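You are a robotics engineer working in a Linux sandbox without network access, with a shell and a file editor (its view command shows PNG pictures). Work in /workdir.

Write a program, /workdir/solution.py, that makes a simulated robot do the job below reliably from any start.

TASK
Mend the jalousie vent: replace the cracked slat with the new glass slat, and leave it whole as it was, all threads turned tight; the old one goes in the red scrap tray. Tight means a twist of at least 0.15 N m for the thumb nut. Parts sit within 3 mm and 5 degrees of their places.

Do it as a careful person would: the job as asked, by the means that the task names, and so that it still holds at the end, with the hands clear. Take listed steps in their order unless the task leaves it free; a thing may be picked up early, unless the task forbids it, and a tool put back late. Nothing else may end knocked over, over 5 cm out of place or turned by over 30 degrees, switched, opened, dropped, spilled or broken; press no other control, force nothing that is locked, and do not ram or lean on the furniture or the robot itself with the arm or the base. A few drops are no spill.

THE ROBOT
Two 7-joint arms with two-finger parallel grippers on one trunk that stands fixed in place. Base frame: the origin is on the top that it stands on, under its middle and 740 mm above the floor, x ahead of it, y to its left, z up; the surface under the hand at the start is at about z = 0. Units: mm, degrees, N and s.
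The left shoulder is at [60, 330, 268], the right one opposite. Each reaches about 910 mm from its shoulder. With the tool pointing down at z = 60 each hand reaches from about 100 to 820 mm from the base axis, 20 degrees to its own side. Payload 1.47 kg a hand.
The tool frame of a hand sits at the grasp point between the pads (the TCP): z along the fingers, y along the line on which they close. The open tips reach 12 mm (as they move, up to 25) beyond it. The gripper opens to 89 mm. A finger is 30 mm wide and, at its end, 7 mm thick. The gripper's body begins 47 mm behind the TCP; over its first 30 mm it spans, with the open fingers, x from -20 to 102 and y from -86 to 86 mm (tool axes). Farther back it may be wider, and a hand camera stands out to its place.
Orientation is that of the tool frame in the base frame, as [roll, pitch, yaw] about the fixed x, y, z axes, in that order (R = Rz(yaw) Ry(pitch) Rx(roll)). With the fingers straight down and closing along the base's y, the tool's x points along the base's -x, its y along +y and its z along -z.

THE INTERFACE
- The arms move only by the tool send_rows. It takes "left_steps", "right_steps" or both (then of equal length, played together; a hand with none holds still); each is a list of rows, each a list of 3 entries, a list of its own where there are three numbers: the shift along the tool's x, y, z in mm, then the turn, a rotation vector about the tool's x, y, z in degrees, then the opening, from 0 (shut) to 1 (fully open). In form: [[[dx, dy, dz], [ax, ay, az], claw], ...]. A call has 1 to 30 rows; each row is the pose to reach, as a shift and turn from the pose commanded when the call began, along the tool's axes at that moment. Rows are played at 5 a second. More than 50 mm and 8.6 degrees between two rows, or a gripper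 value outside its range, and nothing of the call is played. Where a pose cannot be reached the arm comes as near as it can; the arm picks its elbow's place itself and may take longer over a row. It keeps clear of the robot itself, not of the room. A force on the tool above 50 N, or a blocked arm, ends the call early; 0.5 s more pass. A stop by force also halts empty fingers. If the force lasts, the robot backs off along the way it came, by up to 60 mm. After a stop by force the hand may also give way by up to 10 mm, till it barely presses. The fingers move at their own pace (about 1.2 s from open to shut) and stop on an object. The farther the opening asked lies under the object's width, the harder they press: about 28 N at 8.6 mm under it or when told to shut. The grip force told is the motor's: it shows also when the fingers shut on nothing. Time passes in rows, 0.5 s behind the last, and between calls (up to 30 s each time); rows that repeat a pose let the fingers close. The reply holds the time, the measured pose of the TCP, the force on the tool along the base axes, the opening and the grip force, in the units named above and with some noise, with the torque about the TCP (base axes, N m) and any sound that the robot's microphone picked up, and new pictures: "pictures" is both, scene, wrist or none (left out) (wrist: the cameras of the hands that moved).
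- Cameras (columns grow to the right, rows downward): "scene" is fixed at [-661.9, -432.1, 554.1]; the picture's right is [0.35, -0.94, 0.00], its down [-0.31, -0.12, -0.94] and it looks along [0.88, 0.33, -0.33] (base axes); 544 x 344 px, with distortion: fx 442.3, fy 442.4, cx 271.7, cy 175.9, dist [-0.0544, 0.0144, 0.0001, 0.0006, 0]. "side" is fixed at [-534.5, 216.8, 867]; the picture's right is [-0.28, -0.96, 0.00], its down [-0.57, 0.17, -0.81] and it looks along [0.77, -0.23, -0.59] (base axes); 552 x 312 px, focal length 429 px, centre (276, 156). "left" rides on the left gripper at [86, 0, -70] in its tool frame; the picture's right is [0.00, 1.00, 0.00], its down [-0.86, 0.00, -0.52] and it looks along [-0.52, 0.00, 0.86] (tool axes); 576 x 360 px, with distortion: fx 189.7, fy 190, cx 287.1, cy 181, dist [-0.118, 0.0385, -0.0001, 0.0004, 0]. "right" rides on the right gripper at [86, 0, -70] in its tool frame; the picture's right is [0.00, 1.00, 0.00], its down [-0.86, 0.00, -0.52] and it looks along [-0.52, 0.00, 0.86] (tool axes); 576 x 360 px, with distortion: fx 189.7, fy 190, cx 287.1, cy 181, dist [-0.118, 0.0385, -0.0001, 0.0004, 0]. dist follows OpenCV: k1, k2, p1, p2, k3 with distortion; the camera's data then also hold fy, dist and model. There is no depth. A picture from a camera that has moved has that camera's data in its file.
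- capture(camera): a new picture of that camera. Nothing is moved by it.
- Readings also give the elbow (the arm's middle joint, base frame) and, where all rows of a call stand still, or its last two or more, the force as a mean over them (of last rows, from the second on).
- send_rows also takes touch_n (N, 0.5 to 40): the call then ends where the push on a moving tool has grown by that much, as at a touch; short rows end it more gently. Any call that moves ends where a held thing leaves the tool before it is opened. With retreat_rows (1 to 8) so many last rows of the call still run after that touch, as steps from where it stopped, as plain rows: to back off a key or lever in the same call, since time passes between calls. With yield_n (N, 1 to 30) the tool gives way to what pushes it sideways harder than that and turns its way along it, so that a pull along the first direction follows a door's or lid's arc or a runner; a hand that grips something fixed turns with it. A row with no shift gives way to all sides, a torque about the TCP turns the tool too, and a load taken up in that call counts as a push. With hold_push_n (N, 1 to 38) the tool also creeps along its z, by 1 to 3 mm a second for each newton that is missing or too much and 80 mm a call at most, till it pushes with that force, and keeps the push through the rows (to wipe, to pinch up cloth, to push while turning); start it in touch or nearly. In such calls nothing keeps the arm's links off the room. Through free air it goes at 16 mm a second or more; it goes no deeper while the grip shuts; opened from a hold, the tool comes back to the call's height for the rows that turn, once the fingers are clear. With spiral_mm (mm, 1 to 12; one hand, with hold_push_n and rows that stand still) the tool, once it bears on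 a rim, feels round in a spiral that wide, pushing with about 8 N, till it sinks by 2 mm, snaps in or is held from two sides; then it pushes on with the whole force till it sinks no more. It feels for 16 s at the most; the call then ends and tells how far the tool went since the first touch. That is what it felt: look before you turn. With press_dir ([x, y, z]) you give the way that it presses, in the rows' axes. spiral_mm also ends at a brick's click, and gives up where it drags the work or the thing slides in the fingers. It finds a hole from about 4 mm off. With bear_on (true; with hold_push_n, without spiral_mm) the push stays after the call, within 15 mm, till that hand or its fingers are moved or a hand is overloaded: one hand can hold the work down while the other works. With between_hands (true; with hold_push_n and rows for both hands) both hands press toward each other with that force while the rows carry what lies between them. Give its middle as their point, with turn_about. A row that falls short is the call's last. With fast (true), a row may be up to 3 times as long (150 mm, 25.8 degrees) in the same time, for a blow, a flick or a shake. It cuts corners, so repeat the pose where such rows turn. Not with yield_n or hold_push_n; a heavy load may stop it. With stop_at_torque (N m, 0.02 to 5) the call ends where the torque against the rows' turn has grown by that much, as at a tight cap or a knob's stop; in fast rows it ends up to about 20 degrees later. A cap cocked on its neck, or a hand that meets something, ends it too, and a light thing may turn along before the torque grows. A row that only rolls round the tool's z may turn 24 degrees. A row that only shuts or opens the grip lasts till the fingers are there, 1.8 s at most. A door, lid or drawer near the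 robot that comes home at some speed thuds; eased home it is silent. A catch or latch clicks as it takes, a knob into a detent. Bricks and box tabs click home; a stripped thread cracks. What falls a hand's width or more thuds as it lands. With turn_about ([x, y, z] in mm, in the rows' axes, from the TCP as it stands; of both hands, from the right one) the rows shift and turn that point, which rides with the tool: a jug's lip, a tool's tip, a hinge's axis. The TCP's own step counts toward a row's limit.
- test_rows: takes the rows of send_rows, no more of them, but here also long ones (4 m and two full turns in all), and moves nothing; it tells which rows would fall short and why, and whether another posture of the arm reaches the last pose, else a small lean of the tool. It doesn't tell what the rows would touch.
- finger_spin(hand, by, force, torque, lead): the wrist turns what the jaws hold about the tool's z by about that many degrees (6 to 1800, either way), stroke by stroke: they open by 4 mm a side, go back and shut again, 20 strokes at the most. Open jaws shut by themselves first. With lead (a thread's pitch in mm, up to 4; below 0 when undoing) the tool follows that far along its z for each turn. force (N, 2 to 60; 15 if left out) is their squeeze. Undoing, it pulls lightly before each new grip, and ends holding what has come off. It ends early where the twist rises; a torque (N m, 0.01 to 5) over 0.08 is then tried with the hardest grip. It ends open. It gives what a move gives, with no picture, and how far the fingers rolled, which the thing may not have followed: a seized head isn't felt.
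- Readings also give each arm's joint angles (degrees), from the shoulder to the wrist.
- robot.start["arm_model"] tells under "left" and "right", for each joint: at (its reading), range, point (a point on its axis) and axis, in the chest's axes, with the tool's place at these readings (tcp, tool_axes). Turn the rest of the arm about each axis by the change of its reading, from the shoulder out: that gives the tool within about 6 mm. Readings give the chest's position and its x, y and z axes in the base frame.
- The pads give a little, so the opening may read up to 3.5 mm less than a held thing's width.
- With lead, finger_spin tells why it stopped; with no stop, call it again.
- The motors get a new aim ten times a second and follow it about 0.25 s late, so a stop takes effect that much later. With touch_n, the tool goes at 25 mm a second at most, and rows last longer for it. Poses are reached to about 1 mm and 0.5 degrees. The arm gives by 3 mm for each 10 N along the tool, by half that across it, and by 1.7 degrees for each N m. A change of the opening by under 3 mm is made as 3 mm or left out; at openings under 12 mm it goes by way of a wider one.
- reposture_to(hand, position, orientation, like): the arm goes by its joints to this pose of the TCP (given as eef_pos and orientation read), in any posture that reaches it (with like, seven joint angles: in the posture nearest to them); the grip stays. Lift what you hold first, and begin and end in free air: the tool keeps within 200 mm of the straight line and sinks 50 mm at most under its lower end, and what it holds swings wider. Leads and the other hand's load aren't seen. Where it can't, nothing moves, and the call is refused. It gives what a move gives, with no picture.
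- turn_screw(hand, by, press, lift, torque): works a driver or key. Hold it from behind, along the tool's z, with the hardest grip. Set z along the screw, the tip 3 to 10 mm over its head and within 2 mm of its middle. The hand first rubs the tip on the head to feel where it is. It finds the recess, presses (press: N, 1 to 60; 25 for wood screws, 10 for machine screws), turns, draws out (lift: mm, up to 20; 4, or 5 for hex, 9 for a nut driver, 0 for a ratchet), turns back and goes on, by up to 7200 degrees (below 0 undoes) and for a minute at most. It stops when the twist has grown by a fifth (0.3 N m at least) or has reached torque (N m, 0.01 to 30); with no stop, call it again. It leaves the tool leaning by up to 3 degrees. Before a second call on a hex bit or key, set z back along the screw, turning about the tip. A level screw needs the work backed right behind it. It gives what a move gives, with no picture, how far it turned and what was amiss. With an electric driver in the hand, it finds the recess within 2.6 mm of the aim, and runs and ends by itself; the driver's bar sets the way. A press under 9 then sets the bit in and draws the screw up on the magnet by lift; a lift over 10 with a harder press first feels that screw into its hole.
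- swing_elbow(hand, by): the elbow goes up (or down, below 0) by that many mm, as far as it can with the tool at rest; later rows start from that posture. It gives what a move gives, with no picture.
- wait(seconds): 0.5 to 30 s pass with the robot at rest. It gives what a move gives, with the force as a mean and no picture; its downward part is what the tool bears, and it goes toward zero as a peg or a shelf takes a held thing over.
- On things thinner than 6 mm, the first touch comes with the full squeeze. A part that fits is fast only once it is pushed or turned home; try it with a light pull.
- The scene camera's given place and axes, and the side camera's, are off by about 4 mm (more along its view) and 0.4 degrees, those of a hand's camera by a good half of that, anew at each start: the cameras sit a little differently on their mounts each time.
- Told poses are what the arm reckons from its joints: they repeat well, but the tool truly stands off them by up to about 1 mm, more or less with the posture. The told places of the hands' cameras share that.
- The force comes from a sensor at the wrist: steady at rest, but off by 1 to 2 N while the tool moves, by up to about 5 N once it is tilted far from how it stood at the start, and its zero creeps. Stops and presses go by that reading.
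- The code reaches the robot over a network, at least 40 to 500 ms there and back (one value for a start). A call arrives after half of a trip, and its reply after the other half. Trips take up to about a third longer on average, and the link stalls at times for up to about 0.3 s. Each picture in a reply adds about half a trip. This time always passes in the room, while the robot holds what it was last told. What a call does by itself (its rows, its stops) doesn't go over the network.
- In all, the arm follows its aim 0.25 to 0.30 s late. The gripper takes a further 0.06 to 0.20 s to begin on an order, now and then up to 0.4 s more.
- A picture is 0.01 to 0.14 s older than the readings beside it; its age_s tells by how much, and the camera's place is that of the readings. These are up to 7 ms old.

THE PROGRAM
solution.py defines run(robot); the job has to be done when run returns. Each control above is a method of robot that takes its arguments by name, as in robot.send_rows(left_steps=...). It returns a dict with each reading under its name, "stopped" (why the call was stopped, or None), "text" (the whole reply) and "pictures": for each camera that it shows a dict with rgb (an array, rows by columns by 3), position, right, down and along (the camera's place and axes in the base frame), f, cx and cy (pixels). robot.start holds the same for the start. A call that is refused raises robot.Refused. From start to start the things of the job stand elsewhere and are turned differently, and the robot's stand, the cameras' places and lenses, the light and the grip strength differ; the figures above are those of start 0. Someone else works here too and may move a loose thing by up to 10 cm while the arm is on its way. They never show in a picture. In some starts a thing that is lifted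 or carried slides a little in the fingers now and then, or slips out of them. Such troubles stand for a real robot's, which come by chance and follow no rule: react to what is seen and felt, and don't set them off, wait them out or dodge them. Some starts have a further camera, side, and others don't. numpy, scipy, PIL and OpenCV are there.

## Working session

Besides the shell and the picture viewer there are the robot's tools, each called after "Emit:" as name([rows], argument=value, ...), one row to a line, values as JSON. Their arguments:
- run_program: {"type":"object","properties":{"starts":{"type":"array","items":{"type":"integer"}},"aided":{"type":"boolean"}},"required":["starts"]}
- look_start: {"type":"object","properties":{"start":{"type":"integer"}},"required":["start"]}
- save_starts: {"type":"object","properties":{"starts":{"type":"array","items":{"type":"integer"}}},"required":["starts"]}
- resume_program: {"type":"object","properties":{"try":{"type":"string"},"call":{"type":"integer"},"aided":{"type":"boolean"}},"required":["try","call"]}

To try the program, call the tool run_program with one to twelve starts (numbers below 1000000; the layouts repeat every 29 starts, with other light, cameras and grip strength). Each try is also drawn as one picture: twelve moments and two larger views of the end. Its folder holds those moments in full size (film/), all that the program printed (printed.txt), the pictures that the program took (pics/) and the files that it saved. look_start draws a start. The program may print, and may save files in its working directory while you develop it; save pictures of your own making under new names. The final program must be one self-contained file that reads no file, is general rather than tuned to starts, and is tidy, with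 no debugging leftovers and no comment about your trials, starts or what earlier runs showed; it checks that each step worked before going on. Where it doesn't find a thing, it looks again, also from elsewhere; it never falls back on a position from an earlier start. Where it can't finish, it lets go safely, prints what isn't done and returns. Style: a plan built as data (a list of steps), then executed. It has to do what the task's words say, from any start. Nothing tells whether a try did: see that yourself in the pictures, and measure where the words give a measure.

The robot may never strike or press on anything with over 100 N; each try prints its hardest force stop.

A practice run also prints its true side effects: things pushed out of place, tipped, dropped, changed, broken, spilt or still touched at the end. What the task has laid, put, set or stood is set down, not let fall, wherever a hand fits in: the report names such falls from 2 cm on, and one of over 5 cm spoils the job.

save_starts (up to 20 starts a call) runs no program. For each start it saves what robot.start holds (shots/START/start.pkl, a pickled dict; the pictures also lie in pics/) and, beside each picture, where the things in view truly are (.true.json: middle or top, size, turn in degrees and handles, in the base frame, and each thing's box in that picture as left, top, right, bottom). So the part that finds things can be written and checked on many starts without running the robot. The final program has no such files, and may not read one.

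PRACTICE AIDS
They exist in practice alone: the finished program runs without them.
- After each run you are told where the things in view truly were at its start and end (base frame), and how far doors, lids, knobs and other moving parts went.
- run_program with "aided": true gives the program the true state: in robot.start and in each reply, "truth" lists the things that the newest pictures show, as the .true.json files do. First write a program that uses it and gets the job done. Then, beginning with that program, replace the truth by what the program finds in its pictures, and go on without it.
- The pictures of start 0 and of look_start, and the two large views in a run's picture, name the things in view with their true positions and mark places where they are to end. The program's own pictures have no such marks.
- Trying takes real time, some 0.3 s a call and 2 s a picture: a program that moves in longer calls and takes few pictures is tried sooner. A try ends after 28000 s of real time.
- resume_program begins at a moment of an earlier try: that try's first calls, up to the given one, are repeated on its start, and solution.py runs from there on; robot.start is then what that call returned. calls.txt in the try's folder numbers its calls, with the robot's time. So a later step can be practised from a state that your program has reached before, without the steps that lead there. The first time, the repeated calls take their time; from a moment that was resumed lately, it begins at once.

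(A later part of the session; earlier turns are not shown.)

```bash
cd /workdir && cat src/30_arm.py src/32_hand.py src/40_planner.py
```

```text
# ---------------------------------------------------------------- the arms

HANDS = ("left", "right")
OTHER = {"left": "right", "right": "left"}
OUTWARD = {"left": 1.0, "right": -1.0}

# Balls that cover the upright right arm: link, then x, y, z from the shoulder, then the radius.
ARM_BALLS = np.array([
    (0, 0, 0, -258, 66), (0, 0, 0, -188, 50), (0, 0, 0, -118, 50), (1, 0, 0, -58, 52), (1, 0, 0, 0, 56),
    (2, 0, 80, 0, 58), (2, 0, 72, 72, 54), (2, 0, 25, 142, 52), (3, 0, 0, 212, 48), (3, 40, 0, 282, 54),
    (4, 52, -85, 293, 52), (4, 10, -75, 347, 50), (4, -25, -15, 392, 48), (4, -25, 0, 452, 44),
    (5, -25, 0, 512, 44), (5, -25, 0, 572, 44), (5, -25, -25, 635, 44), (6, -50, 20, 635, 44),
    (6, -101, 0, 627, 46), (6, -101, 0, 702, 42)], float)
# Balls that cover the gripper's body and its camera, in the tool frame.
HAND_BALLS = np.array([
    (0, 0, -140, 42), (0, 0, -100, 44), (0, 28, -82, 30), (0, -28, -82, 30), (86, 0, -72, 20), (55, 0, -110, 16),
    (-40, 0, -105, 26)], float)
FOOT = 5
ELBOW = 8
FOREARM = 13


class Arm:
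    """The kinematics of one arm. All methods work on many postures at once."""

    def __init__(self, start, hand):
        model = start["arm_model"][hand]
        chest, tool = np.eye(4), np.eye(4)
        chest[:3, :3], chest[:3, 3] = np.transpose(start["chest axes"]), start["chest position"]
        tool[:3, :3], tool[:3, 3] = np.transpose(model["tool_axes"]), model["tcp"]
        self.side = OUTWARD[hand]
        self.limits = np.array(model["range"])
        self.set_joints(carry(chest, model["point"]), unit(np.array(model["axis"]) @ chest[:3, :3].T))
        upright = self.links(-np.array([model["at"]]))[0]
        self.tool = upright[7] @ chest @ tool
        self.set_joints(*self.joint_lines(upright))
        self.shoulder = vec(*self.points[0, :2], self.points[1, 2])
        self.ball_links = np.r_[ARM_BALLS[:, 0].astype(int), [7] * len(HAND_BALLS)]
        self.ball_points = np.r_[self.shoulder + ARM_BALLS[:, 1:4] * (1, -self.side, 1), carry(self.tool, HAND_BALLS[:, :3])]
        self.ball_radii = np.r_[ARM_BALLS[:, 4], HAND_BALLS[:, 3]]

    def set_joints(self, points, axes):
        self.points, self.axes = points, axes
        self.twists = np.zeros((7, 4, 4))
        self.twists[:, :3, :3] = np.cross(np.eye(3), axes[:, None])
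        self.twists[:, :3, 3] = np.cross(points, axes)

    def joint_lines(self, links):
        turns = links[..., :7, :3, :3]
        return (turns @ self.points[..., None])[..., 0] + links[..., :7, :3, 3], (turns @ self.axes[..., None])[..., 0]

    def links(self, joints):
        angle = np.radians(joints)[..., None, None]
        links = np.tile(np.eye(4), (len(joints), 8, 1, 1))
        links[:, 1:] += np.sin(angle) * self.twists + (1 - np.cos(angle)) * (self.twists @ self.twists)
        for i in range(2, 8):
            links[:, i] = links[:, i - 1] @ links[:, i]
        return links

    def poses(self, joints):
        return self.links(joints)[:, 7] @ self.tool

    def follow(self, joints, poses, rounds):
        """Moves toward the poses with the least joint motion, as the robot does. Also gives the miss."""
        for done in range(rounds + 1):
            links = self.links(joints)
            tool = links[:, 7] @ self.tool
            spin = 0.5 * np.cross(tool[:, :3, :3], poses[..., :3, :3], axisa=-2, axisb=-2).sum(axis=1)
            error = np.concatenate([(poses[..., :3, 3] - tool[:, :3, 3]) / 300, spin], axis=1)
            if done == rounds:
                flipped = np.sum(tool[:, :3, :3] * poses[..., :3, :3], axis=(1, 2)) < 2
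                return joints, 300 * np.linalg.norm(error, axis=1) + 1000 * flipped
            points, axes = self.joint_lines(links)
            moves = np.concatenate([np.cross(axes, tool[:, None, :3, 3] - points) / 300, axes], axis=2)
            step = np.degrees(moves @ np.linalg.solve(moves.transpose(0, 2, 1) @ moves + 1e-3 * np.eye(6), error[..., None]))[..., 0]
            joints = joints + step / np.maximum(1, np.abs(step).max(axis=1, keepdims=True) / 20)

    def postures(self, poses):
        """Several postures for each pose, with the elbow in different places. Gives them and their poses' numbers."""
        swings = vec(-75, -50, -25, 0, 25, 50, 75)
        number, swing = np.repeat(np.arange(len(poses)), len(swings)), np.tile(swings, len(poses))
        wrist = poses[number, :3, 3] - 247 * poses[number, :3, 2] - self.shoulder
        joints = np.tile(vec(0, 20, 0, 105, 0, 55, 0), (len(number), 1))
        joints[:, 0] = self.axes[0, 2] * (np.degrees(np.arctan2(wrist[:, 1], wrist[:, 0])) + 0.7 * swing)
        joints[:, 2] = -self.axes[2, 2] * swing
        now, wanted = self.poses(joints), poses[number]
        roll = np.sum(np.cross(now[:, :3, 0], wanted[:, :3, 0]) * wanted[:, :3, 2], axis=1)
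        joints[:, 6] = self.axes[6, 2] * np.degrees(np.arctan2(roll, np.sum(now[:, :3, 0] * wanted[:, :3, 0], axis=1)))
        joints, miss = self.follow(joints, wanted, 14)
        return wrap(joints[miss < 0.5]), number[miss < 0.5]

    def balls(self, joints):
        links = self.links(joints)[:, self.ball_links]
        return (links[..., :3, :3] @ self.ball_points[..., None])[..., 0] + links[..., :3, 3]


# ---------------------------------------------------------------- the hands

FULL_OPENING = 89.0
MOST_ROWS = 30
GIVE = vec(0.15, 0.15, 0.3)


class Trouble(Exception):
    """Something didn't go as it should."""


@dataclasses.dataclass
class Exit:
    """How a hand gets out from among the things: the way, how far along it, its jaws if empty, and its force when free."""
    way: np.ndarray
    end: np.ndarray
    opening: float
    force: np.ndarray


def gripper_boxes(gap):
    """The parts of the gripper that hide things from its own camera, in the tool frame."""
    tip = 25 - 13 * np.clip((gap - 45) / 44, 0, 1) ** 2
    return Boxes([(shift(z=-79), vec(48, 120, 66))]
                 + [(shift(0, side * (gap / 2 + 8), tip - 30), vec(33, 18.5, 62)) for side in SIDES]
                 + [(shift(0, side * (gap / 2 + 24), tip - 72), vec(34, 50, 44)) for side in SIDES])


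def finger_balls(gap):
    """Balls that cover the fingers, in the tool frame: x, y, z, the radius, and the room wanted around it."""
    one = [(x, y, z, radius, room) for x in (-10, 10)
           for y, z, radius, room in ((3.5, 20.5, 4.5, 3), (7.5, 3, 8, 5), (7.5, -15, 8, 5))]
    one += [(0, 12, -38, 16, 8), (0, 32, -60, 20, 10)]
    return np.array([(x, side * (gap / 2 + y), *rest) for side in SIDES for x, y, *rest in one])


class Hand:
    """One hand: its newest readings, what it holds, and its moves."""

    def __init__(self, robot, name):
        self.robot, self.name, self.arm = robot, name, Arm(robot.start, name)
        self.opening, self.load, self.mount, self.parked, self.exit = FULL_OPENING, None, None, False, None
        self.note(robot.start)

    def note(self, reply):
        self.pose = shift(*reply[f"{self.name}_eef_pos"])
        self.pose[:3, :3] = Rotation.from_euler("xyz", reply[f"{self.name}_orientation"], degrees=True).as_matrix()
        self.joints, self.force, self.moment = (
            vec(*reply[f"{self.name}_{key}"]) for key in ("joint angles", "wrist_force", "moment"))
        self.gap = reply[f"{self.name}_finger_gap"]

    def check(self, reply, may_stop=False):
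        """Takes in a move's reply. Tells whether a touch or a twist that was asked for has ended it."""
        self.note(reply)
        self.parked, stopped = False, reply["stopped"] or ""
        if self.load and self.gap < self.load.kind.width - 4:
            lost, self.load = self.load, None
            lost.rest(lost.pose)
            raise Trouble(f"the {lost.name} slipped out of the fingers")
        if stopped and not (may_stop and any(words in stopped for words in ("asked", "sank"))):
            raise Trouble(f"the {self.name} hand {stopped}")
        return bool(stopped)

    def play(self, rows, **options):
        steps = [[row[:3].tolist(), row[3:].tolist(), self.opening / FULL_OPENING] for row in rows]
        return self.check(self.robot.send_rows(**{f"{self.name}_steps": steps}, **options), may_stop=bool(options))

    def move(self, goal, pace=20.0, **options):
        """Goes straight to the goal, by pace mm a row."""
        step = six_of(inverse(self.pose) @ goal)
        count = math.ceil(max(min(np.linalg.norm(step[:3]) / pace, MOST_ROWS), np.linalg.norm(step[3:]) / 7, 1))
        return self.play([step * (k + 1) / count for k in range(count)], **options)

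    def settle(self, goal):
        """Corrects the small misses that friction in the joints leaves."""
        for share in (1, 0.7, 0.6, 0.5):
            miss = six_of(inverse(self.pose) @ goal)
            if np.linalg.norm(miss[:3]) < 0.35 and np.linalg.norm(miss[3:]) < 0.15:
                return
            self.move(self.pose @ nudge(miss * share), pace=5)

    def roll(self, degrees, lead=0.0, pace=24.0, aside=vec(0, 0, 0), **options):
        """Rolls about the tool's z, going along it by lead mm a turn. The first row only sets the jaws."""
        step = np.r_[aside + lead * degrees / 360 * UP, 0, 0, degrees]
        count = math.ceil(max(abs(degrees) / pace, np.linalg.norm(step[:3]) / 0.5, 1))
        return self.play([step * k / count for k in range(count + 1)], **options)

    def strain_from(self, rest):
        """How far the force that has grown since it read rest bends the tool aside, along the tool's axes."""
        return (self.force - rest) @ self.pose[:3, :3] * GIVE

    def set_jaws(self, opening):
        if opening != self.opening:
            self.opening = opening
            self.play([np.zeros(6)])

    def grip(self, part):
        self.set_jaws(part.kind.squeeze)
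        self.expect_between_jaws(part)

    def expect_between_jaws(self, part):
        if abs(self.gap - part.kind.width) > 3.5:
            part.rest(part.pose)
            raise Trouble(f"the jaws shut to {self.gap:.0f} mm, not on the {part.name}")

    def take(self, part, seat, grasp):
        """Notes that the hand holds the part, which the jaws have centred and lined up."""
        along, _, up = (grasp @ inverse(self.pose) @ seat)[:3, 3]
        part.rest(self.pose @ inverse(grasp) @ shift(along, 0, up), self)
        self.load = part

    def let_go(self, place=None, seat=None):
        part, self.load = self.load, None
        part.rest(part.pose if seat is None else seat, place and place.base, place)
        self.set_jaws(part.kind.approach)

    def feel_for_hole(self, push, radius):
        self.play([np.zeros(6)] * 2, hold_push_n=push, spiral_mm=radius)

    def repose(self, pose, joints):
        angles = Rotation.from_matrix(pose[:3, :3]).as_euler("xyz", degrees=True)
        self.check(self.robot.reposture_to(hand=self.name, position=pose[:3, 3].tolist(),
                                           orientation=angles.tolist(), like=joints.tolist()))

    def look(self):
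        picture = self.robot.capture(camera=self.name)["pictures"][self.name]
        return View(picture, np.eye(4) if self.mount is None else self.mount, gripper_boxes(self.gap).at(self.pose))


# ---------------------------------------------------------------- planning moves

# Balls that cover the camera mast between the arms.
MAST = np.array([(0, 0, 25, 48), (0, 0, 70, 42)] + [(x, 0, 100, 30) for x in (-80, -35, 10, 55)]
                + [(-5 - 0.25 * z, 0, 100 + z, 30) for z in range(40, 600, 45)], float)
TOO_CROWDED = 0.8
PARKED = vec(46, -13.4, -38.3, 94, -8.3, 96.4, 7.5)
# For each joint: the range to keep within, and how far inside of it to stay by choice.
JOINT_LOW, JOINT_HIGH = vec(-150, -105, -150, 32, -150, -80, -142), vec(150, 105, 150, 165, 150, 160, 142)
JOINT_EASE = vec(50, 30, 70, 25, 60, 30, 15)


@dataclasses.dataclass
class Lane:
    """The tool's way in to a seat: its poses from where it waits on, and the posture to wait in."""
    seat: np.ndarray
    grasp: np.ndarray
    poses: list
    cost: float = 0.0
    sweep: float = 0.0
    joints: np.ndarray = None


def beyond_balls(points, centres, radii):
    return (np.linalg.norm(points[..., None, :] - centres, axis=-1) - radii).min(axis=-1)


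class Planner:
    """Chooses postures and ways that keep the arms clear of the things, the robot and the room."""

    def __init__(self, scene, hands):
        self.scene, self.hands = scene, hands
        feet = np.array([hand.arm.shoulder * (1, 1, 0) for hand in hands.values()])
        self.own_ground = np.concatenate([foot + lattice((-47, 47), (-47, 47), 0) for foot in feet])
        self.parks = np.concatenate([hand.arm.balls(PARKED[None])[0, FOREARM:] for hand in hands.values()])
        self.fixed = np.r_[MAST, np.concatenate([np.c_[hand.arm.ball_points, hand.arm.ball_radii][:FOOT] for hand in hands.values()])]

    def other(self, hand):
        return self.hands[OTHER[hand.name]]

    def beyond_table(self, points, more=np.zeros((0, 3))):
        """How far the points lie outside the ground that the robot and the things are seen to stand on."""
        known = np.concatenate([self.own_ground, more] + [carry(thing.pose, thing.kind.skin) for thing in self.scene.standing()])
        sides = spatial.ConvexHull(known[:, :2]).equations
        return (points[..., :2] @ sides[:, :2].T + sides[:, 2]).max(axis=-1)

    def crowding(self, hand, joints, tool_balls, obstacles, other_joints):
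        """For each posture and each part of the arm: 0 where it has the room that it wants, 1 where it touches."""
        arm, other, other_fingers = hand.arm, self.other(hand).arm, finger_balls(self.other(hand).gap)
        tools = arm.poses(joints)
        points = np.concatenate([arm.balls(joints), tool_balls[:, :3] @ tools[:, :3, :3].transpose(0, 2, 1) + tools[:, None, :3, 3]], axis=1)
        radii = np.r_[arm.ball_radii, tool_balls[:, 3]]
        room = np.r_[[40] * len(ARM_BALLS), [15] * len(HAND_BALLS), tool_balls[:, 4]]
        others = np.r_[np.c_[other.balls(other_joints[None])[0], other.ball_radii + 8], MAST,
                       np.c_[carry(other.poses(other_joints[None])[0], other_fingers[:, :3]), other_fingers[:, 3] + 12]]
        free = np.minimum(np.minimum(obstacles.distance(points), points[..., 2] + 3), beyond_balls(points, others[:, :3], others[:, 3]))
        free[:, FOREARM:] = np.minimum(free[:, FOREARM:], beyond_balls(points[:, FOREARM:], self.fixed[:, :3], self.fixed[:, 3]))
        crowding = (1 - (free - radii) / room)[:, FOOT:]
        return np.maximum(np.c_[crowding, self.beyond_table(points[:, ELBOW:], self.parks).max(axis=1) / 90], 0)

    def strain(self, joints):
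        """For each posture: 0 where it is easy, 1 or more where a joint is too near its end."""
        return np.maximum(1 - np.minimum(joints - JOINT_LOW, JOINT_HIGH - joints) / JOINT_EASE, 0).max(axis=1)

    def rate(self, hand, lanes, opening, obstacles, other_joints=PARKED):
        """The lanes that the hand can follow, each in its best posture, the best first."""
        if not lanes:
            return []
        poses = np.array([lane.poses for lane in lanes])
        first, numbers = hand.arm.postures(poses[:, 0])
        joints, costs = first, np.square(first[:, [2, 4]] / 120).sum(axis=1) * 0.3
        for k in range(poses.shape[1]):
            if not len(joints):
                return []
            joints, miss = hand.arm.follow(joints, poses[numbers, k], 6)
            crowding = self.crowding(hand, joints, finger_balls(opening), obstacles, other_joints).max(axis=1)
            strain = self.strain(joints)
            costs = costs + (3 * crowding ** 2 + 2 * strain ** 2) / poses.shape[1]
            able = (miss < 1) & (crowding < TOO_CROWDED) & (strain < 1)
            first, numbers, joints, costs = first[able], numbers[able], joints[able], costs[able]
        best = {}
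        for i in np.argsort(-costs):
            lane = lanes[numbers[i]]
            best[numbers[i]] = dataclasses.replace(lane, cost=lane.cost + costs[i], joints=first[i])
        return sorted(best.values(), key=lambda lane: lane.cost)

    def lifted(self, hand, joints, height, inward):
        """The posture with the tool that much higher and nearer to the shoulder, as far as the arm gets there."""
        pose = hand.arm.poses(joints[None])[0]
        way = height * UP + inward * unit((hand.arm.shoulder - pose[:3, 3]) * (1, 1, 0))
        for share in np.linspace(0.2, 1, 5):
            further, miss = hand.arm.follow(joints[None], shift(*way * share) @ pose, 4)
            if miss[0] > 1 or self.strain(further)[0] > max(1, self.strain(joints[None])[0]):
                break
            joints = further[0]
        return joints

    def routes(self, hand, goal):
        """Lists of postures that lead to the goal by clear sweeps of the joints, the best first."""
        obstacles, balls = self.scene.boxes(hand.load), finger_balls(hand.gap) * (1, 1, 1, 1, 2)
        if hand.load:
            skin = carry(hand.load.local, hand.load.kind.skin)
            balls = np.r_[balls, np.c_[skin, np.zeros(len(skin)), np.full(len(skin), 30)]]
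        lifts = [(70, 0), (150, 0), (100, 90), (220, 60), (120, -70)]
        leaving = [[]] + [[self.lifted(hand, hand.joints, *lift)] for lift in lifts]
        coming = [[]] + [[self.lifted(hand, goal, *lift)] for lift in lifts]
        known, routes = {}, []

        def leg_cost(start, end):
            key = start.tobytes() + end.tobytes()
            if key not in known:
                joints = np.linspace(start, end, 6 + int(np.abs(end - start).max() / 4))
                crowding = self.crowding(hand, joints, balls, obstacles, self.other(hand).joints)
                tools = hand.arm.poses(joints)[:, :3, 3]
                wide = np.linalg.norm(tools - np.linspace(tools[0], tools[-1], len(tools)), axis=1).max() > 170
                low = tools[:, 2].min() < tools[[0, -1], 2].min() - 35
                ends = crowding[[0, -1]].max(axis=0)
                blocked = np.any(crowding > np.maximum(0.6, ends + np.r_[np.full(len(ends) - 1, 0.05), 0.3]))
                known[key] = math.inf if wide or low or blocked else 1 + 10 * np.max(crowding - ends) + np.sum(ends ** 2)
            return known[key]

        for middle in ([], [PARKED]):
            for first, last in itertools.product(leaving, coming):
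                route = first + middle + last + [goal]
                routes.append((sum(map(leg_cost, [hand.joints] + route, route)), len(routes), route))
            if min(routes)[0] < math.inf:
                break
        return [route for cost, _, route in sorted(routes) if cost < math.inf]

    def sweep(self, hand, goal, splits=3):
        """Sweeps the joints to the goal, in shorter legs if the robot won't do it in one."""
        try:
            hand.repose(hand.arm.poses(goal[None])[0], goal)
        except hand.robot.Refused:
            if not splits:
                raise
            self.sweep(hand, (hand.joints + goal) / 2, splits - 1)
            self.sweep(hand, goal, splits - 1)

    def travel(self, hand, goal):
        """Takes the arm into the goal's posture."""
        if np.abs(goal - hand.joints).max() < 6:
            hand.move(hand.arm.poses(goal[None])[0], pace=10)
            return
        routes = self.routes(hand, goal)
        if not routes:
            raise Trouble(f"there is no clear way for the {hand.name} arm")
        for joints in routes[0]:
            self.sweep(hand, joints)

    def park(self, hand):
        if not hand.parked:
            self.travel(hand, PARKED)
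            hand.parked = True
```

```bash
cd /workdir && cat src/50_places.py
```

```text
# ---------------------------------------------------------------- the places of the parts

class Place:
    """Where a part sits on its base. The tool waits depth mm out of the seat, and aims anew near mm out of it."""
    kind, depth, near, loose = None, 60.0, 8.0, 0.0

    def __init__(self, scene, base=None, seat=None):
        self.scene, self.base, self.seat = scene, base, seat

    def seats(self, hand, part):
        """The poses that the part may be given here, each with its cost."""
        return [(self.base.pose @ self.seat @ alike, 0.0) for alike in part.kind.alike]

    def way(self, seat):
        return seat[:3, 2]

    def out(self, seat, distance):
        return shift(*self.way(seat) * distance) @ seat

    def lanes(self, seat, grasp, cost=0.0):
        return [Lane(seat, grasp, [self.out(seat, self.depth * share) @ grasp for share in (1, 0.5, 0)], cost)]

    def height(self, part, seat):
        return (part.pose[:3, 3] - seat[:3, 3]) @ self.way(seat)

    def lower(self, hand, seat, height, pace=1.5, touch=3.0):
        """Moves the held part toward that height over its seat. Tells whether it touched something on the way."""
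        return hand.move(self.out(seat, height) @ inverse(hand.load.local), pace, touch_n=touch)

    def expect_seated(self, part, seat, within=2.5):
        if self.height(part, seat) > within:
            raise Trouble(f"the {part.name} stops {self.height(part, seat):.0f} mm short of its seat")

    def free(self, hand, part, lane):
        """With the open jaws around the part: makes it the hand's load."""
        hand.grip(part)
        hand.take(part, lane.seat, lane.grasp)

    def enter(self, hand, part, lane):
        """With the part held near its seat: seats it and lets go."""
        if not self.lower(hand, lane.seat, -8):
            raise Trouble(f"nothing bears the {part.name}")
        self.expect_seated(part, lane.seat, within=7)
        hand.let_go(self, lane.seat)

    def shows(self, part, view):
        """Whether the view shows the part where it was put."""
        found = self.scene.measure(part, part.pose, [view], IN_SEAT)
        return found.support > 0.2 and np.all(np.less(apart(part.pose, found.pose), (5, 8)))

    def sighting(self, part, views, low, high):
        """The fit of a lost part, if it is seen here."""
        taken = any(thing.place is self for thing in self.scene.things)
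        if part.kind is not self.kind or taken:
            return None
        found = self.scene.measure(part, self.out(self.base.pose @ self.seat, self.loose), views, IN_SEAT, (10, 6, 3, 2))
        return found if found.support > 0.35 and found.agreeing > 15 else None


class Holder(Place):
    """The slot that the new slat stands in."""
    kind, depth = SLAT, 55.0


class Midair(Place):
    """Where one hand holds a slat out for the other."""
    depth = 50.0

    def seats(self, hand, part):
        poses = [flat(x, y, yaw, z) for x in (280, 360, 440) for y in (-100, 0, 100) for z in (40, 90, 150, 220)
                 for yaw in (-120, -90, -60, 60, 90, 120)]
        room = self.scene.boxes(part).distance(np.array([carry(pose, part.kind.skin) for pose in poses])).min(axis=1)
        return [(pose, pose[2, 3] / 200 + abs(pose[1, 3]) / 400) for pose, free in zip(poses, room) if free > 35]


class Table(Place):
    """Any free spot on the table, near the vent."""

    def __init__(self, scene, planner):
        super().__init__(scene)
        self.planner = planner

    def seats(self, hand, part):
        frame, tray, fixed = self.scene.frame.pose, self.scene.tray, self.planner.fixed
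        spots = carry(frame, lattice(np.arange(-480, 481, 30), np.arange(-480, 481, 30), 0))
        spots = spots[np.abs(np.linalg.norm(spots - hand.arm.shoulder * (1, 1, 0), axis=1) - 440) < 220]
        yaws = yaw_of(frame) + np.arange(0, 360, 30 if part.kind is BAR else 90)
        outlines = np.array([carry(turn(z=yaw), part.kind.skin[part.kind.skin[:, 2] == 0]) for yaw in yaws])
        points = spots[:, None, None] + outlines
        room = np.min([self.scene.boxes(part).distance(points), tray.kind.body.at(tray.pose).distance(points) - 60,
                       beyond_balls(points, fixed[:, :3], fixed[:, 3]) - 20], axis=(0, -1))
        beyond = self.planner.beyond_table(spots[:, None, None] + 0.7 * outlines).max(axis=-1)
        far = np.linalg.norm(spots - part.pose[:3, 3], axis=1)[:, None]
        costs = np.maximum(70 - room, 0) / 40 + np.maximum(beyond + 40, 0) / 40 + far / 400
        costs[(room < 20) | (beyond > 0)] = math.inf
        best = np.column_stack(np.unravel_index(np.argsort(costs, axis=None)[:300], costs.shape))
        return [(flat(*spots[i, :2], yaws[k]), costs[i, k]) for i, k in best if costs[i, k] < math.inf]

    def shows(self, part, view):
        return self.scene.follow(part, view)

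    def sighting(self, part, views, low, high):
        return self.scene.find(part, views, low, high) if part.kind is not SLAT else None


class Tray(Place):
    """A slat is stood on its edge by one long wall of the tray, leaning far over, and eased down."""
    depth, near = 70.0, 12.0

    def seats(self, hand, part):
        return [(self.base.pose @ side @ turn(z=yaw) @ shift(43 - 1.2 * abs(yaw), 0, 6.5 + lift) @ turn(y=-lean) @ turn(z=90) @ alike,
                 max(50 - lean, 0) / 10 + lift / 6 + abs(yaw) / 20)
                for side in TRAY.alike for alike in SLAT.alike for yaw in (0, -7, 7)
                for lean, lift in ((35, 0), (45, 0), (52, 0), (58, 8), (64, 16))]

    def way(self, seat):
        return UP

    def enter(self, hand, part, lane):
        self.lower(hand, lane.seat, -3)
        self.expect_seated(part, lane.seat, within=10)
        across = inverse(self.base.pose) @ lane.seat
        lying = flat(*carry(across, (0, 0, 37.5))[:2], yaw_of(across), 7) @ turn(x=90) @ shift(z=-37.5)
        hand.let_go(self, self.base.pose @ lying)
        hand.set_jaws(26)
        hand.move(shift(*lane.seat[:3, 2] * 26) @ hand.pose, pace=3, touch_n=8)

    def holds_glass(self, views):
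        floor = carry(self.base.pose, lattice(np.linspace(-45, 45, 10), np.linspace(-80, 80, 17), 10))
        glass, red = (evidence(views, colour, floor, self.scene.boxes()).sum() for colour in ("glass", "red"))
        return glass > 0.3 * (glass + red)

    def shows(self, part, view):
        return self.holds_glass([view])

    def sighting(self, part, views, low, high):
        lying = self.base.pose @ flat(0, 0, 90, 7) @ turn(x=90) @ shift(z=-37.5)
        if part.name == "cracked slat" and self.holds_glass(views):
            return self.scene.measure(part, lying, views, IN_SEAT)
        return None


class Clips(Place):
    """The pair of clips on the rails that hold one slat."""
    kind, depth, near = SLAT, 90.0, 46.0

    def enter(self, hand, part, lane):
        if not self.lower(hand, lane.seat, 7, pace=2.5, touch=6):
            self.lower(hand, lane.seat, -3, touch=5)
        self.expect_seated(part, lane.seat, within=4)
        hand.let_go(self, lane.seat)


class Posts(Place):
    """The keeper bar rests on two posts, with their studs through its holes."""
    tips = STUD_TOP - POST_TOP
    kind, depth, near = BAR, tips + 35, tips + 4

    def enter(self, hand, part, lane):
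        if self.lower(hand, lane.seat, self.tips - 10, pace=1.2):
            hand.feel_for_hole(push=5, radius=3)
        if self.height(part, lane.seat) > 2:
            self.lower(hand, lane.seat, -3, touch=4)
        self.expect_seated(part, lane.seat, within=7)
        hand.let_go(self, lane.seat)


class Stud(Place):
    """A thumb nut on its stud. The hand turns it in strokes, and lets it guide where the next stroke begins."""
    tip = STUD_TOP - BAR_TOP
    kind, depth, near, loose = NUT, tip + 35, tip + 4, THREAD
    pitch, loose_jaws, tight, most_turns = 1.0, 38.0, 0.24, 12

    def lanes(self, seat, grasp, cost=0.0):
        straight = super().lanes(seat, grasp, cost)[0]
        return [dataclasses.replace(straight, sweep=sweep, cost=cost + 120 / sweep, poses=straight.poses + [
            straight.poses[-1] @ turn(z=sweep * share) for share in (-0.25, -0.5, -0.25, 0, 0.25, 0.5)])
            for sweep in (240, 168, 96, 48)]

    def stroke(self, hand, part, degrees, **options):
        """Grips the nut and turns it. Tells whether the twist ended that, and how far the nut bends the tool aside."""
        rest, hand.opening = hand.force, part.kind.squeeze
        stopped = hand.roll(degrees, self.pitch, **options)
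        hand.expect_between_jaws(part)
        return stopped, hand.strain_from(rest)

    def swing_back(self, hand, part, degrees, aside=vec(0, 0, 0)):
        hand.opening = self.loose_jaws
        lower = (inverse(hand.pose) @ part.pose @ part.kind.grasps[0])[2, 3]
        hand.roll(degrees, aside=aside * (0.7, 0.7, 1) + lower * UP)

    def free(self, hand, part, lane):
        self.swing_back(hand, part, lane.sweep / 2)
        for _ in range(math.ceil(self.most_turns * 360 / lane.sweep)):
            rest = hand.force
            _, aside = self.stroke(hand, part, -lane.sweep)
            turned = hand.pose
            hand.play([vec(0, 0, -1.5, 0, 0, 0)] * 2)
            if hand.strain_from(rest)[2] < 0.6 and not hand.move(raised(turned, 7), pace=1, touch_n=4):
                hand.take(part, self.out(self.base.pose @ self.seat, THREAD + 7), lane.grasp)
                return
            part.local[2, 3] = min(part.local[2, 3] + self.pitch * lane.sweep / 360, BAR_TOP + THREAD)
            self.swing_back(hand, part, lane.sweep, np.r_[aside[:2], hand.strain_from(rest)[2]])
        raise Trouble(f"the {part.name} doesn't come off")

    def enter(self, hand, part, lane):
        self.lower(hand, lane.seat, THREAD - 1.5, pace=1.2)
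        if self.height(part, lane.seat) > THREAD + 2:
            hand.feel_for_hole(push=4, radius=3)
        self.expect_seated(part, self.out(lane.seat, THREAD))
        hand.let_go(self, self.out(lane.seat, THREAD))
        self.scene.follow(self.base, hand.look())
        hand.settle(part.pose @ part.kind.grasps[0])
        self.tighten(hand, part, lane.sweep)

    def tighten(self, hand, part, sweep):
        """Turns till the twist stops a stroke, and proves that by a slow one that is stopped as well."""
        self.swing_back(hand, part, -sweep / 2)
        stopped = False
        for _ in range(math.ceil(self.most_turns * 360 / sweep)):
            start, proving = hand.pose, stopped
            degrees = min(sweep, 48) if proving else sweep
            stopped, aside = self.stroke(hand, part, degrees, pace=4 if proving else 24, stop_at_torque=self.tight)
            angle = wrap(six_of(inverse(start) @ hand.pose)[5] - degrees / 2) + degrees / 2
            part.local[2, 3] = max(part.local[2, 3] - self.pitch * angle / 360, BAR_TOP)
            if proving and stopped:
                if part.local[2, 3] > BAR_TOP + THREAD / 2:
                    raise Trouble(f"the {part.name} jams before it is down")
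                part.local[2, 3] = BAR_TOP
                return
            self.swing_back(hand, part, -angle, aside)
        raise Trouble(f"the {part.name} doesn't get tight")
```

```bash
cd /workdir && cat src/60_worker.py; cat dev/wrap.py; cat build.sh
```

```text
# ---------------------------------------------------------------- doing the job

SAFE_HEIGHT = 380.0
ATTEMPTS = 7


class Worker:
    """Moves parts from place to place, and puts right what goes amiss on the way."""

    def __init__(self, robot):
        self.robot, self.scene = robot, Scene()
        self.hands = {name: Hand(robot, name) for name in HANDS}
        self.hand = None
        self.planner = Planner(self.scene, self.hands)
        self.places = {"table": Table(self.scene, self.planner), "scrap tray": Tray(self.scene, self.scene.tray)}
        for name, kind in (("first nut", Stud), ("second nut", Stud), ("keeper bar", Posts), ("new slat", Holder)):
            self.note_home(self.scene[name], kind)

    def note_home(self, part, kind):
        part.place = self.places[f"{part.name}'s seat"] = kind(self.scene, part.bearer, part.local.copy())

    # Looking around

    def park_both(self):
        try:
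            self.planner.park(self.hands["left"])
        except Trouble:
            self.planner.park(self.hands["right"])
        for hand in self.hands.values():
            self.planner.park(hand)

    def overviews(self):
        """Gives ever more views of the table: from the parked hands and the room, then from further ahead."""
        self.park_both()
        views = [View(self.robot.capture(camera=name)["pictures"][name])
                 for name in self.robot.start["pictures"] if name not in HANDS]
        views += [hand.look() for hand in self.hands.values()]
        yield views
        for hand in self.hands.values():
            hand.move(flat(500, 170 * hand.arm.side, -20 * hand.arm.side, 420) @ DOWN @ turn(y=30))
            views.append(hand.look())
            self.planner.park(hand)
        yield views

    def survey(self):
        for hand in self.hands.values():
            hand.move(raised(hand.pose, max(SAFE_HEIGHT - hand.pose[2, 3], 0)))
        if not any(self.scene.find_all(views) for views in self.overviews()):
            missing = [thing.name for thing in self.scene.things if thing.local is None]
            if missing != ["leaflet"]:
                raise Trouble(f"the {' and the '.join(missing)} can't be found")

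    def find_again(self, thing):
        for views in self.overviews():
            found = self.scene.find(thing, views, *WHOLE_TABLE)
            if found:
                thing.local = found.pose
                return
        raise Trouble(f"the {thing.name} can't be found")

    def inspect_vent(self, hand):
        """Looks at the vent from three sides, which also shows how the camera sits on the hand."""
        frame = self.scene.frame
        inward = unit((hand.arm.shoulder - frame.pose[:3, 3]) * (1, 1, 0))
        seats = [(flat(*(frame.pose[:3, 3] + inward * back)[:2], yaw, height), (abs(back) + height) / 200)
                 for back in (-150, -70, 0, 60, 120, 200) for height in (200, 260, 340) for yaw in range(0, 360, 30)]
        lanes = self.planner.rate(hand, [Lane(seat, DOWN, [seat @ DOWN @ turn(z=roll) for roll in (0, -36, -72, 0, 36, 72)], cost)
                                         for seat, cost in seats], hand.opening, self.scene.boxes())
        if not lanes:
            raise Trouble(f"the {hand.name} hand can't get over the vent")
        self.planner.travel(hand, lanes[0].joints)
        views = []
        for roll in (-72, 144, -72):
            hand.roll(roll)
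            views.append(hand.look())
        self.follow(frame, views[-1], far=True)
        found = self.scene.measure(frame, levelled(frame.pose), views, ON_TABLE, (10, 6, 3, 2, 2), with_mount=True)
        if found.support < 0.3:
            raise Trouble("the vent doesn't look as it should")
        frame.local, hand.mount = found.pose, found.mount
        for view in views:
            view.pose = view.told @ hand.mount
        return views

    def identify_cracked_slat(self):
        nearest = sorted(self.hands.values(), key=lambda hand: np.linalg.norm(hand.arm.shoulder - self.scene.frame.pose[:3, 3]))
        for hand in nearest:
            self.change_to(hand)
            slat = self.scene.taped_slat(self.inspect_vent(hand))
            if slat:
                slat.name = "cracked slat"
                self.note_home(slat, Clips)
                return
        raise Trouble("no slat is seen to be cracked")

    def follow(self, thing, view, far=False):
        if not self.scene.follow(thing, view, far):
            self.get_clear()
            self.find_again(thing)
            raise Trouble(f"the {thing.name} wasn't where it had been seen")

    # Moving a part

    def change_to(self, hand):
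        self.planner.park(self.planner.other(hand))
        self.hand = hand

    def lanes(self, hand, part, place, seats, grasps, **options):
        lanes = [lane for seat, cost in seats for grasp in grasps for lane in place.lanes(seat, grasp, cost)]
        return self.planner.rate(hand, lanes, part.kind.approach, self.scene.boxes(part), **options)

    def puts(self, hand, part, target, grasps):
        """For each of the grasps that serves, the best lane into the target."""
        lanes = self.lanes(hand, part, target, target.seats(hand, part), grasps)
        return {id(lane.grasp): lane for lane in reversed(lanes)}

    def best_pick(self, part, target):
        """The hand and the lane to take the part with: if it can be, with a grasp that also puts it in its place."""
        options = []
        for hand in self.hands.values():
            picks = self.lanes(hand, part, part.place, [(part.pose @ alike, 0.0) for alike in part.kind.alike], part.kind.grasps)
            puts = self.puts(hand, part, target, {id(pick.grasp): pick.grasp for pick in picks}.values())
            for pick in picks:
                offset, lean = np.abs(six_of(pick.grasp @ DOWN)[[0, 4]])
                onward = puts[id(pick.grasp)].cost + (offset + lean) / 100 if id(pick.grasp) in puts else 20 - offset / 20
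                options.append((pick.cost + onward + 0.5 * (hand is not self.hand), len(options), hand, pick))
        if not options:
            raise Trouble(f"neither hand can take the {part.name}")
        return min(options)[2:]

    def best_meeting(self, part, target):
        """The lanes of the hand that holds the part out, and of the one that takes it on to the target."""
        giver, taker, midair = self.hand, self.planner.other(self.hand), Midair(self.scene)
        puts, options = self.puts(taker, part, target, part.kind.grasps), []
        grasp = inverse(part.local)
        shows = [Lane(seat, grasp, [seat @ grasp @ shift(z=back) for back in (0, -midair.depth)], cost)
                 for seat, cost in midair.seats(giver, part) if (seat @ grasp - seat)[1, 3] * giver.arm.side > 0]
        for show in self.planner.rate(giver, shows, part.kind.approach, self.scene.boxes(part))[:40 * bool(puts)]:
            takes = self.lanes(taker, part, midair, [(show.seat @ alike, 0.0) for alike in part.kind.alike],
                               [put.grasp for put in puts.values()], other_joints=show.joints)
            options += [(show.cost + take.cost + puts[id(take.grasp)].cost, len(options) + k, show, take) for k, take in enumerate(takes)]
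        if not options:
            raise Trouble(f"neither hand can get the {part.name} to its place")
        return min(options)[2:]

    def aim(self, anchor, lane, far=False):
        """Looks, and moves the lane's seat along with the thing that it lies on."""
        view = self.hand.look()
        if anchor:
            before, seat = anchor.pose, lane.seat
            self.follow(anchor, view, far)
            lane.seat = anchor.pose @ inverse(before) @ seat
            if np.any(np.greater(apart(seat, lane.seat), (20, 12) if far else (6, 4))):
                raise Trouble(f"the {anchor.name} has moved")
        if self.hand.load:
            self.scene.follow_in_jaws(self.hand.load, view)
            lane.grasp = inverse(self.hand.load.local)

    def close_in(self, part, place, anchor, lane, distance):
        """Takes the tool down the lane by sight, to that distance from the seat."""
        hand = self.hand
        self.planner.travel(hand, lane.joints)
        self.aim(anchor, lane, far=True)
        hand.move(place.out(lane.seat, place.depth) @ lane.grasp)
        hand.exit = Exit(place.way(lane.seat), hand.pose[:3, 3], part.kind.approach, hand.force)
        if hand.move(place.out(lane.seat, distance) @ lane.grasp, pace=4, touch_n=6):
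            raise Trouble("something is in the way")
        if anchor:
            self.aim(anchor, lane)
            hand.settle(place.out(lane.seat, distance) @ lane.grasp)

    def get_clear(self):
        """Backs out of the lane that the hand is in. A part that sticks there is left there."""
        hand = self.hand
        if hand is None or hand.exit is None:
            return
        way = hand.exit.way
        if not hand.load:
            hand.set_jaws(max(hand.opening, hand.exit.opening))
        for _ in range(4):
            start = hand.pose
            if not hand.move(shift(*way * ((hand.exit.end - start[:3, 3]) @ way)) @ start, pace=4, touch_n=7):
                hand.exit = None
                return
            if (hand.exit.force - hand.force) @ way > 6 or apart(start, hand.pose)[0] < 2:
                break
        hand.move(start, pace=2, touch_n=9)
        if hand.load:
            hand.let_go()
        raise Trouble(f"the {hand.name} hand is caught")

    def fetch(self, part, target):
        hand, lane = self.best_pick(part, target)
        self.change_to(hand)
        if hand.mount is None:
            self.inspect_vent(hand)
            return self.fetch(part, target)
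        hand.set_jaws(part.kind.approach)
        self.close_in(part, part.place, part.bearer or part, lane, 5)
        if hand.move(lane.seat @ lane.grasp, pace=2, touch_n=5):
            hand.move(part.place.out(hand.pose, 1.5))
        part.place.free(hand, part, lane)
        self.get_clear()

    def hand_over(self, part, target):
        giver, taker = self.hand, self.planner.other(self.hand)
        show, take = self.best_meeting(part, target)
        self.planner.travel(giver, show.joints)
        self.scene.follow_in_jaws(part, giver.look())
        take.seat = part.pose @ inverse(show.seat) @ take.seat
        taker.set_jaws(part.kind.approach)
        try:
            self.planner.travel(taker, take.joints)
            taker.settle(take.seat @ shift(z=Midair.depth) @ take.grasp)
            if taker.move(take.seat @ take.grasp, pace=3, touch_n=5):
                raise Trouble(f"the {taker.name} hand doesn't get round the {part.name}")
            taker.settle(take.seat @ take.grasp)
            taker.set_jaws(part.kind.squeeze)
            if abs(taker.gap - part.kind.width) > 3.5:
                raise Trouble(f"the {taker.name} hand has missed the {part.name}")
            giver.let_go()
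            taker.take(part, take.seat, take.grasp)
            self.hand = taker
        finally:
            empty = self.planner.other(self.hand)
            empty.set_jaws(part.kind.approach)
            empty.move(empty.pose @ shift(z=-Midair.depth), pace=5)
            self.planner.park(empty)

    def deliver(self, part, target):
        hand = self.hand
        lanes = self.lanes(hand, part, target, target.seats(hand, part), [inverse(part.local)])
        if not lanes:
            if part.kind is SLAT:
                self.hand_over(part, target)
            elif target is not self.places["table"]:
                self.deliver(part, self.places["table"])
            raise Trouble(f"the {hand.name} hand can't get the {part.name} to its place")
        self.close_in(part, target, target.base, lanes[0], target.near)
        target.enter(hand, part, lanes[0])
        self.get_clear()
        if not target.shows(part, hand.look()):
            part.rest(part.pose)
            raise Trouble(f"the {part.name} isn't seen in its place")

    def recover(self, part):
        """Finds a part that has got away: in a seat that it may have fallen into, or else on the table."""
        def sightings(views, low, high):
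            for place in self.places.values():
                found = place.sighting(part, views, low, high)
                if found:
                    yield found.support * found.agreeing ** 0.5, id(place), place, found.pose

        around = part.pose[:2, 3] - 200, part.pose[:2, 3] + 200
        for views, corners in itertools.chain([([self.hand.look()], around)], zip(self.overviews(), [WHOLE_TABLE] * 2)):
            seen = list(sightings(views, *corners))
            if seen:
                _, _, place, pose = max(seen)
                part.rest(pose, place.base, place)
                return
        raise Trouble(f"the {part.name} can't be found")

    def move_part(self, part, target):
        part, target = self.scene[part], self.places[target]
        if part.place is None and part.bearer is None:
            self.recover(part)
            if isinstance(part.place, Tray) and part.place is target:
                return
        if self.hand.load is not part:
            self.fetch(part, target)
        self.deliver(part, target)

    def finish(self):
        """Sets down what a hand still holds, and takes both hands clear."""
        if self.hand and self.hand.load:
            self.deliver(self.hand.load, self.places["table"])
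        self.park_both()

    def attempt(self, action, *arguments):
        """Does the action, again and again if it meets with trouble. Tells whether it got done."""
        for _ in range(ATTEMPTS):
            try:
                self.get_clear()
                action(self, *arguments)
                return True
            except (Trouble, self.robot.Refused) as trouble:
                print(f"  trouble: {trouble}")
        return False


PLAN = [
    ("find the vent, the new slat and the scrap tray", Worker.survey),
    ("find the cracked slat", Worker.identify_cracked_slat),
    ("undo the first thumb nut", Worker.move_part, "first nut", "table"),
    ("undo the second thumb nut", Worker.move_part, "second nut", "table"),
    ("take the keeper bar off", Worker.move_part, "keeper bar", "table"),
    ("lay the cracked slat in the scrap tray", Worker.move_part, "cracked slat", "scrap tray"),
    ("fit the new slat", Worker.move_part, "new slat", "cracked slat's seat"),
    ("put the keeper bar back", Worker.move_part, "keeper bar", "keeper bar's seat"),
    ("tighten the first thumb nut", Worker.move_part, "first nut", "first nut's seat"),
    ("tighten the second thumb nut", Worker.move_part, "second nut", "second nut's seat"),
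]


def run(robot):
    worker = Worker(robot)
    for number, (words, *step) in enumerate(PLAN):
        print(words)
        if not worker.attempt(*step):
            print("Not done: " + "; ".join(words for words, *_ in PLAN[number:]) + ".")
            break
    else:
        print("The vent is mended.")
    if not worker.attempt(Worker.finish):
        print("Not done: take the hands clear.")


# ================= dev logging =================
import os, pickle, builtins, time, traceback
LOG = open('log.txt', 'w'); PICS = []; STATE = {'n': 0, 't': 0, 'truth': None}
def log(*a): builtins.print(*a, file=LOG, flush=True)
def print(*a):
    log('##', *a)
    if a and ('trouble' in a[0] or 'Not done' in a[0]) and a[0] != STATE.get('said'): STATE['said'] = a[0]; builtins.print(str(a[0])[:90])
def r1(v, n=1): return '[' + ' '.join(('%%.%df' % n) % x for x in np.ravel(v)) + ']'
def p6(P): return r1(np.r_[P[:3, 3], yaw_of(P)])
class Spy:
    def __init__(s, robot): s.r = robot; s.start = robot.start; s.Refused = robot.Refused; s.last = dict(robot.start)
    def __getattr__(s, name):
        f = getattr(s.r, name)
        def call(**k):
            STATE['n'] += 1
            try: rep = f(**k)
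            except s.Refused as e:
                log('%d REFUSED %s %s %s' % (STATE['n'], name, str(e)[:60], r1(k.get('like', []), 0))); raise
            if name == 'capture':
                cam = k['camera']; STATE['truth'] = rep.get('truth')
                PICS.append(dict(tag=str(STATE['n']), cam=cam, pic=rep['pictures'][cam], read={a: b for a, b in s.last.items() if a not in ('pictures', 'truth', 'arm_model')}, truth=rep.get('truth')))
                return rep
            s.last = rep
            h = k.get('hand') or ('left' if 'left_steps' in k else 'right'); rows = k.get(h + '_steps')
            opt = {a: b for a, b in k.items() if a not in (h + '_steps', 'position', 'orientation', 'like', 'hand')}
            what = '%dx%s%s' % (len(rows), r1(rows[-1][0]), r1(rows[-1][1], 0) if np.abs(rows[-1][1]).max() > .5 else '') if rows else 'REPOSE dq%.0f' % np.abs(np.subtract(k['like'], rep[h + '_joint angles'])).max()
            odd = [l[:150] for l in rep['text'].split('\n') if any(w in l for w in ('reach', 'leant', 'sound', 'heard', 'thud', 'crack', 'click', 'went since'))]
            log('%d t%d %s %s %s-> %s F%s Mz%.2f g%.1f %s %s' % (STATE['n'], rep['time_s'], h[0], what, opt or '', r1(rep[h + '_eef_pos']), r1(rep[h + '_wrist_force']), rep[h + '_moment'][2], rep[h + '_finger_gap'], 'STOP ' + rep['stopped'].split(': ', 1)[-1][:45] if rep['stopped'] else '', odd or ''))
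            return rep
        return call
NAMES = {'vent': 'jalousie frame', 'scrap tray': 'red scrap tray', 'first nut': 'thumb nut', 'second nut': 'thumb nut', 'new slat': 'glass slat'}
def true_of(thing, pose):
    c = [t for t in STATE['truth'] or [] if t['name'] == NAMES.get(thing.name, thing.name)]
    if not c: return ''
    mid = carry(pose, (0, 0, {NUT: 8, BAR: 6, SLAT: 37.5}.get(thing.kind, 0)))
    t = min(c, key=lambda t: np.linalg.norm(np.subtract(t.get('centre', t.get('top')), mid)))
    return 'err%s tilt%s' % (r1(np.r_[mid - t.get('centre', t.get('top')), wrap(yaw_of(pose) - t['yaw'], 90)][[0, 1, 2, 3] if thing.kind.width else [0, 1, 3]]), t.get('tilt'))
_measure, _find, _taped = Scene.measure, Scene.find, Scene.taped_slat
def measure(self, thing, pose, views, spread, *a, **k):
    f = _measure(self, thing, pose, views, spread, *a, **k)
    log('   fit@%s %s %s d%s s%.2f n%d %s %s' % (PICS[-1]['tag'], thing.name, 'jaws' if spread is IN_JAWS else 'seat' if spread is IN_SEAT else '', r1(six_of(inverse(pose) @ f.pose)), f.support, f.agreeing, true_of(thing, f.pose), 'mount' + r1(six_of(f.mount), 2) if k.get('with_mount') else ''))
    PICS[-1].setdefault('fits', []).append(dict(name=thing.name, start=pose, pose=f.pose, spread=spread, camera=views[-1].pose, things=[(t.name, t.local, getattr(t.bearer, 'name', None)) for t in self.things]))
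    return f
def find(self, thing, views, low, high):
    f = _find(self, thing, views, low, high)
    log('   find@%s %s %s' % (PICS[-1]['tag'], thing.name, f and '%s s%.2f n%d %s' % (p6(f.pose), f.support, f.agreeing, true_of(thing, f.pose))))
    return f
def taped(self, views):
    face = lattice(np.linspace(-65, 65, 40), 0, np.linspace(35, 73, 12))
    log('   blue', r1([np.sum(evidence(views, "blue", carry(slat.pose, face), self.boxes(slat))) for slat in self.slats]))
    return _taped(self, views)
_jaws = Scene.follow_in_jaws
def jaws(self, part, view):
    global fit
    before, got, real = part.pose, [], fit
    fit = lambda *a, **k: got.append(real(*a, **k)) or got[-1]
    try: _jaws(self, part, view)
    finally: fit = real
    f = got[-1]
    log('   jaws@%s %s d%s s%.2f n%d %s own tilt%.1f' % (PICS[-1]['tag'], part.name, r1(six_of(inverse(before) @ part.pose)), f.support, f.agreeing, true_of(part, part.pose), np.degrees(np.arccos(min(1, part.pose[2, 2])))))
    PICS[-1]['jaws'] = dict(name=part.name, before=before, after=part.pose, tool=part.bearer.pose, camera=view.pose)
Scene.follow_in_jaws = jaws
Scene.measure, Scene.find, Scene.taped_slat = measure, find, taped
_run = run
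def run(robot):
    try: _run(Spy(robot))
    except Exception:
        log(traceback.format_exc()); builtins.print('CRASH', traceback.format_exc()[-300:])
    finally:
        pickle.dump(PICS, open('log.pkl', 'wb')); log('cpu', time.process_time())
#!/bin/bash
# build.sh [dev]
cd /workdir; cat src/*.py > dev/clean.py
if [ "$1" = dev ]; then cat dev/clean.py dev/wrap.py > solution.py; else cp dev/clean.py solution.py; fi
python3 -m py_compile solution.py; wc -l solution.py
mkdir -p /tmp/smoke && cd /tmp/smoke && python3 - <<'P'
import runpy,pickle
g=runpy.run_path('/workdir/solution.py')
class R:
    class Refused(Exception): pass
    start=pickle.load(open('/workdir/shots/0/start.pkl','rb'))
g['Worker'](R()); print('smoke ok')
P
```

```bash
cd /workdir && cat dev/lg.sh dev/pics.py | head -40; for r in runs/009_* runs/011_* runs/015_*; do echo "$r: $(grep -c 'slipped' $r/log.txt) $(grep -B1 'slipped' $r/log.txt | grep -v '^##' | grep -v '^--' | cut -c1-90 | tr '\n' '|')"; done 2>/dev/null; ls runs/011_start0 runs/011_start0/film | head -40
```

```text
#!/bin/bash
# lg.sh run from-pattern to-pattern : compact log
awk -v a="$2" -v b="$3" '$0~a{p=1} p&&$0~b&&!($0~a){exit} p' /workdir/runs/$1/log.txt | grep -vE "REPOSE.*g[0-9.]+  $|r? 1x\[.*Mz.*  $|find@" | sed -E "s/\{'stop_at_torque'/{T/; s/\{'touch_n': ([0-9.]+)\}/T\1/; s/\[0.0 0.0 /[/; s/the force on the tool changed by as much as w/touch/; s/ t[0-9]+ / /; s/ Mz-?0.0[0-9]//; s/ tilt0 *$//" | cut -c1-${4:-140}
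# pics.py run tag... : montage of logged pictures
import sys; sys.path.insert(0,'/workdir/dev')
from vis import *
L={l['tag']:l for l in load(sys.argv[1])}
ims=[]
for t in sys.argv[2:]:
    if t not in L: print('no',t,[k for k in L if abs(int(k)-int(t))<8]); continue
    im=L[t]['pic']['rgb'][:,:,::-1].astype(np.uint8).copy(); im=cv2.resize(im,(576,360)); cv2.putText(im,t,(4,16),0,.55,(0,255,255),1); ims.append(im)
while len(ims)%2: ims.append(ims[0]*0)
cv2.imwrite('/workdir/view/m.png',np.vstack([np.hstack(ims[i:i+2]) for i in range(0,len(ims),2)]))
runs/009_start0: 0 
runs/009_start14: 0 
runs/009_start2: 0 
runs/009_start25: 1 207 t389 r 15x[-0.1 0.4 -59.7] {'touch_n': 9}-> [236.1 223.1 57.4] F[0.6 0.2 1.0] Mz-0.01 |
runs/011_start0: 1 154 t358 l REPOSE dq1 -> [459.9 68.8 379.6] F[-0.1 -0.1 -0.4] Mz0.01 g0.0 STOP the held th|
runs/011_start11: 0 
runs/011_start14: 2 160 t330 r 23x[0.3 -0.0 -89.2] {'touch_n': 7}-> [517.6 -129.4 122.9] F[-0.3 -0.1 0.6] Mz0.|187 t373 r 23x[-0.1 -0.6 -91.6] {'touch_n': 7}-> [534.9 -141.0 161.0] F[-0.6 0.0 0.5] Mz-0|
runs/011_start2: 0 
runs/011_start25: 0 
runs/011_start4: 0 
runs/015_start30: 0 
runs/015_start32: 1 209 t392 r 14x[-18.5 -0.1 -50.9] {'touch_n': 7}-> [154.4 38.0 144.4] F[0.7 -0.5 -0.2] Mz-0|
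runs/015_start33: 0 
runs/015_start37: 0 
runs/015_start38: 2 236 t437 r 15x[-0.1 0.2 -59.5] {'touch_n': 7}-> [334.1 212.9 51.6] F[0.4 0.5 0.1] Mz-0.03 |251 t456 r 15x[-0.5 -0.0 -60.0] {'touch_n': 7}-> [335.6 212.8 78.8] F[0.2 0.5 0.2] Mz-0.04|
runs/015_start40: 0 
runs/015_start42: 0 
runs/015_start45: 1 211 t407 r REPOSE dq84 -> [283.8 127.3 132.0] F[4.5 -1.2 1.7] Mz0.01 g9.9 STOP the held th|
runs/015_start48: 0 
runs/015_start50: 1 117 t269 l 9x[-0.1 -0.0 -34.7] {'touch_n': 7}-> [700.8 97.1 170.2] F[-0.2 -0.4 0.2] Mz0.00|
runs/015_start55: 0 
runs/011_start0:
calls.txt
film
film.png
log.pkl
log.txt
pics
printed.txt
solution.py

runs/011_start0/film:
00_0s.png
01_25s.png
02_57s.png
03_73s.png
04_103s.png
05_137s.png
06_176s.png
07_220s.png
08_278s.png
09_327s.png
10_388s.png
11_437s.png
```

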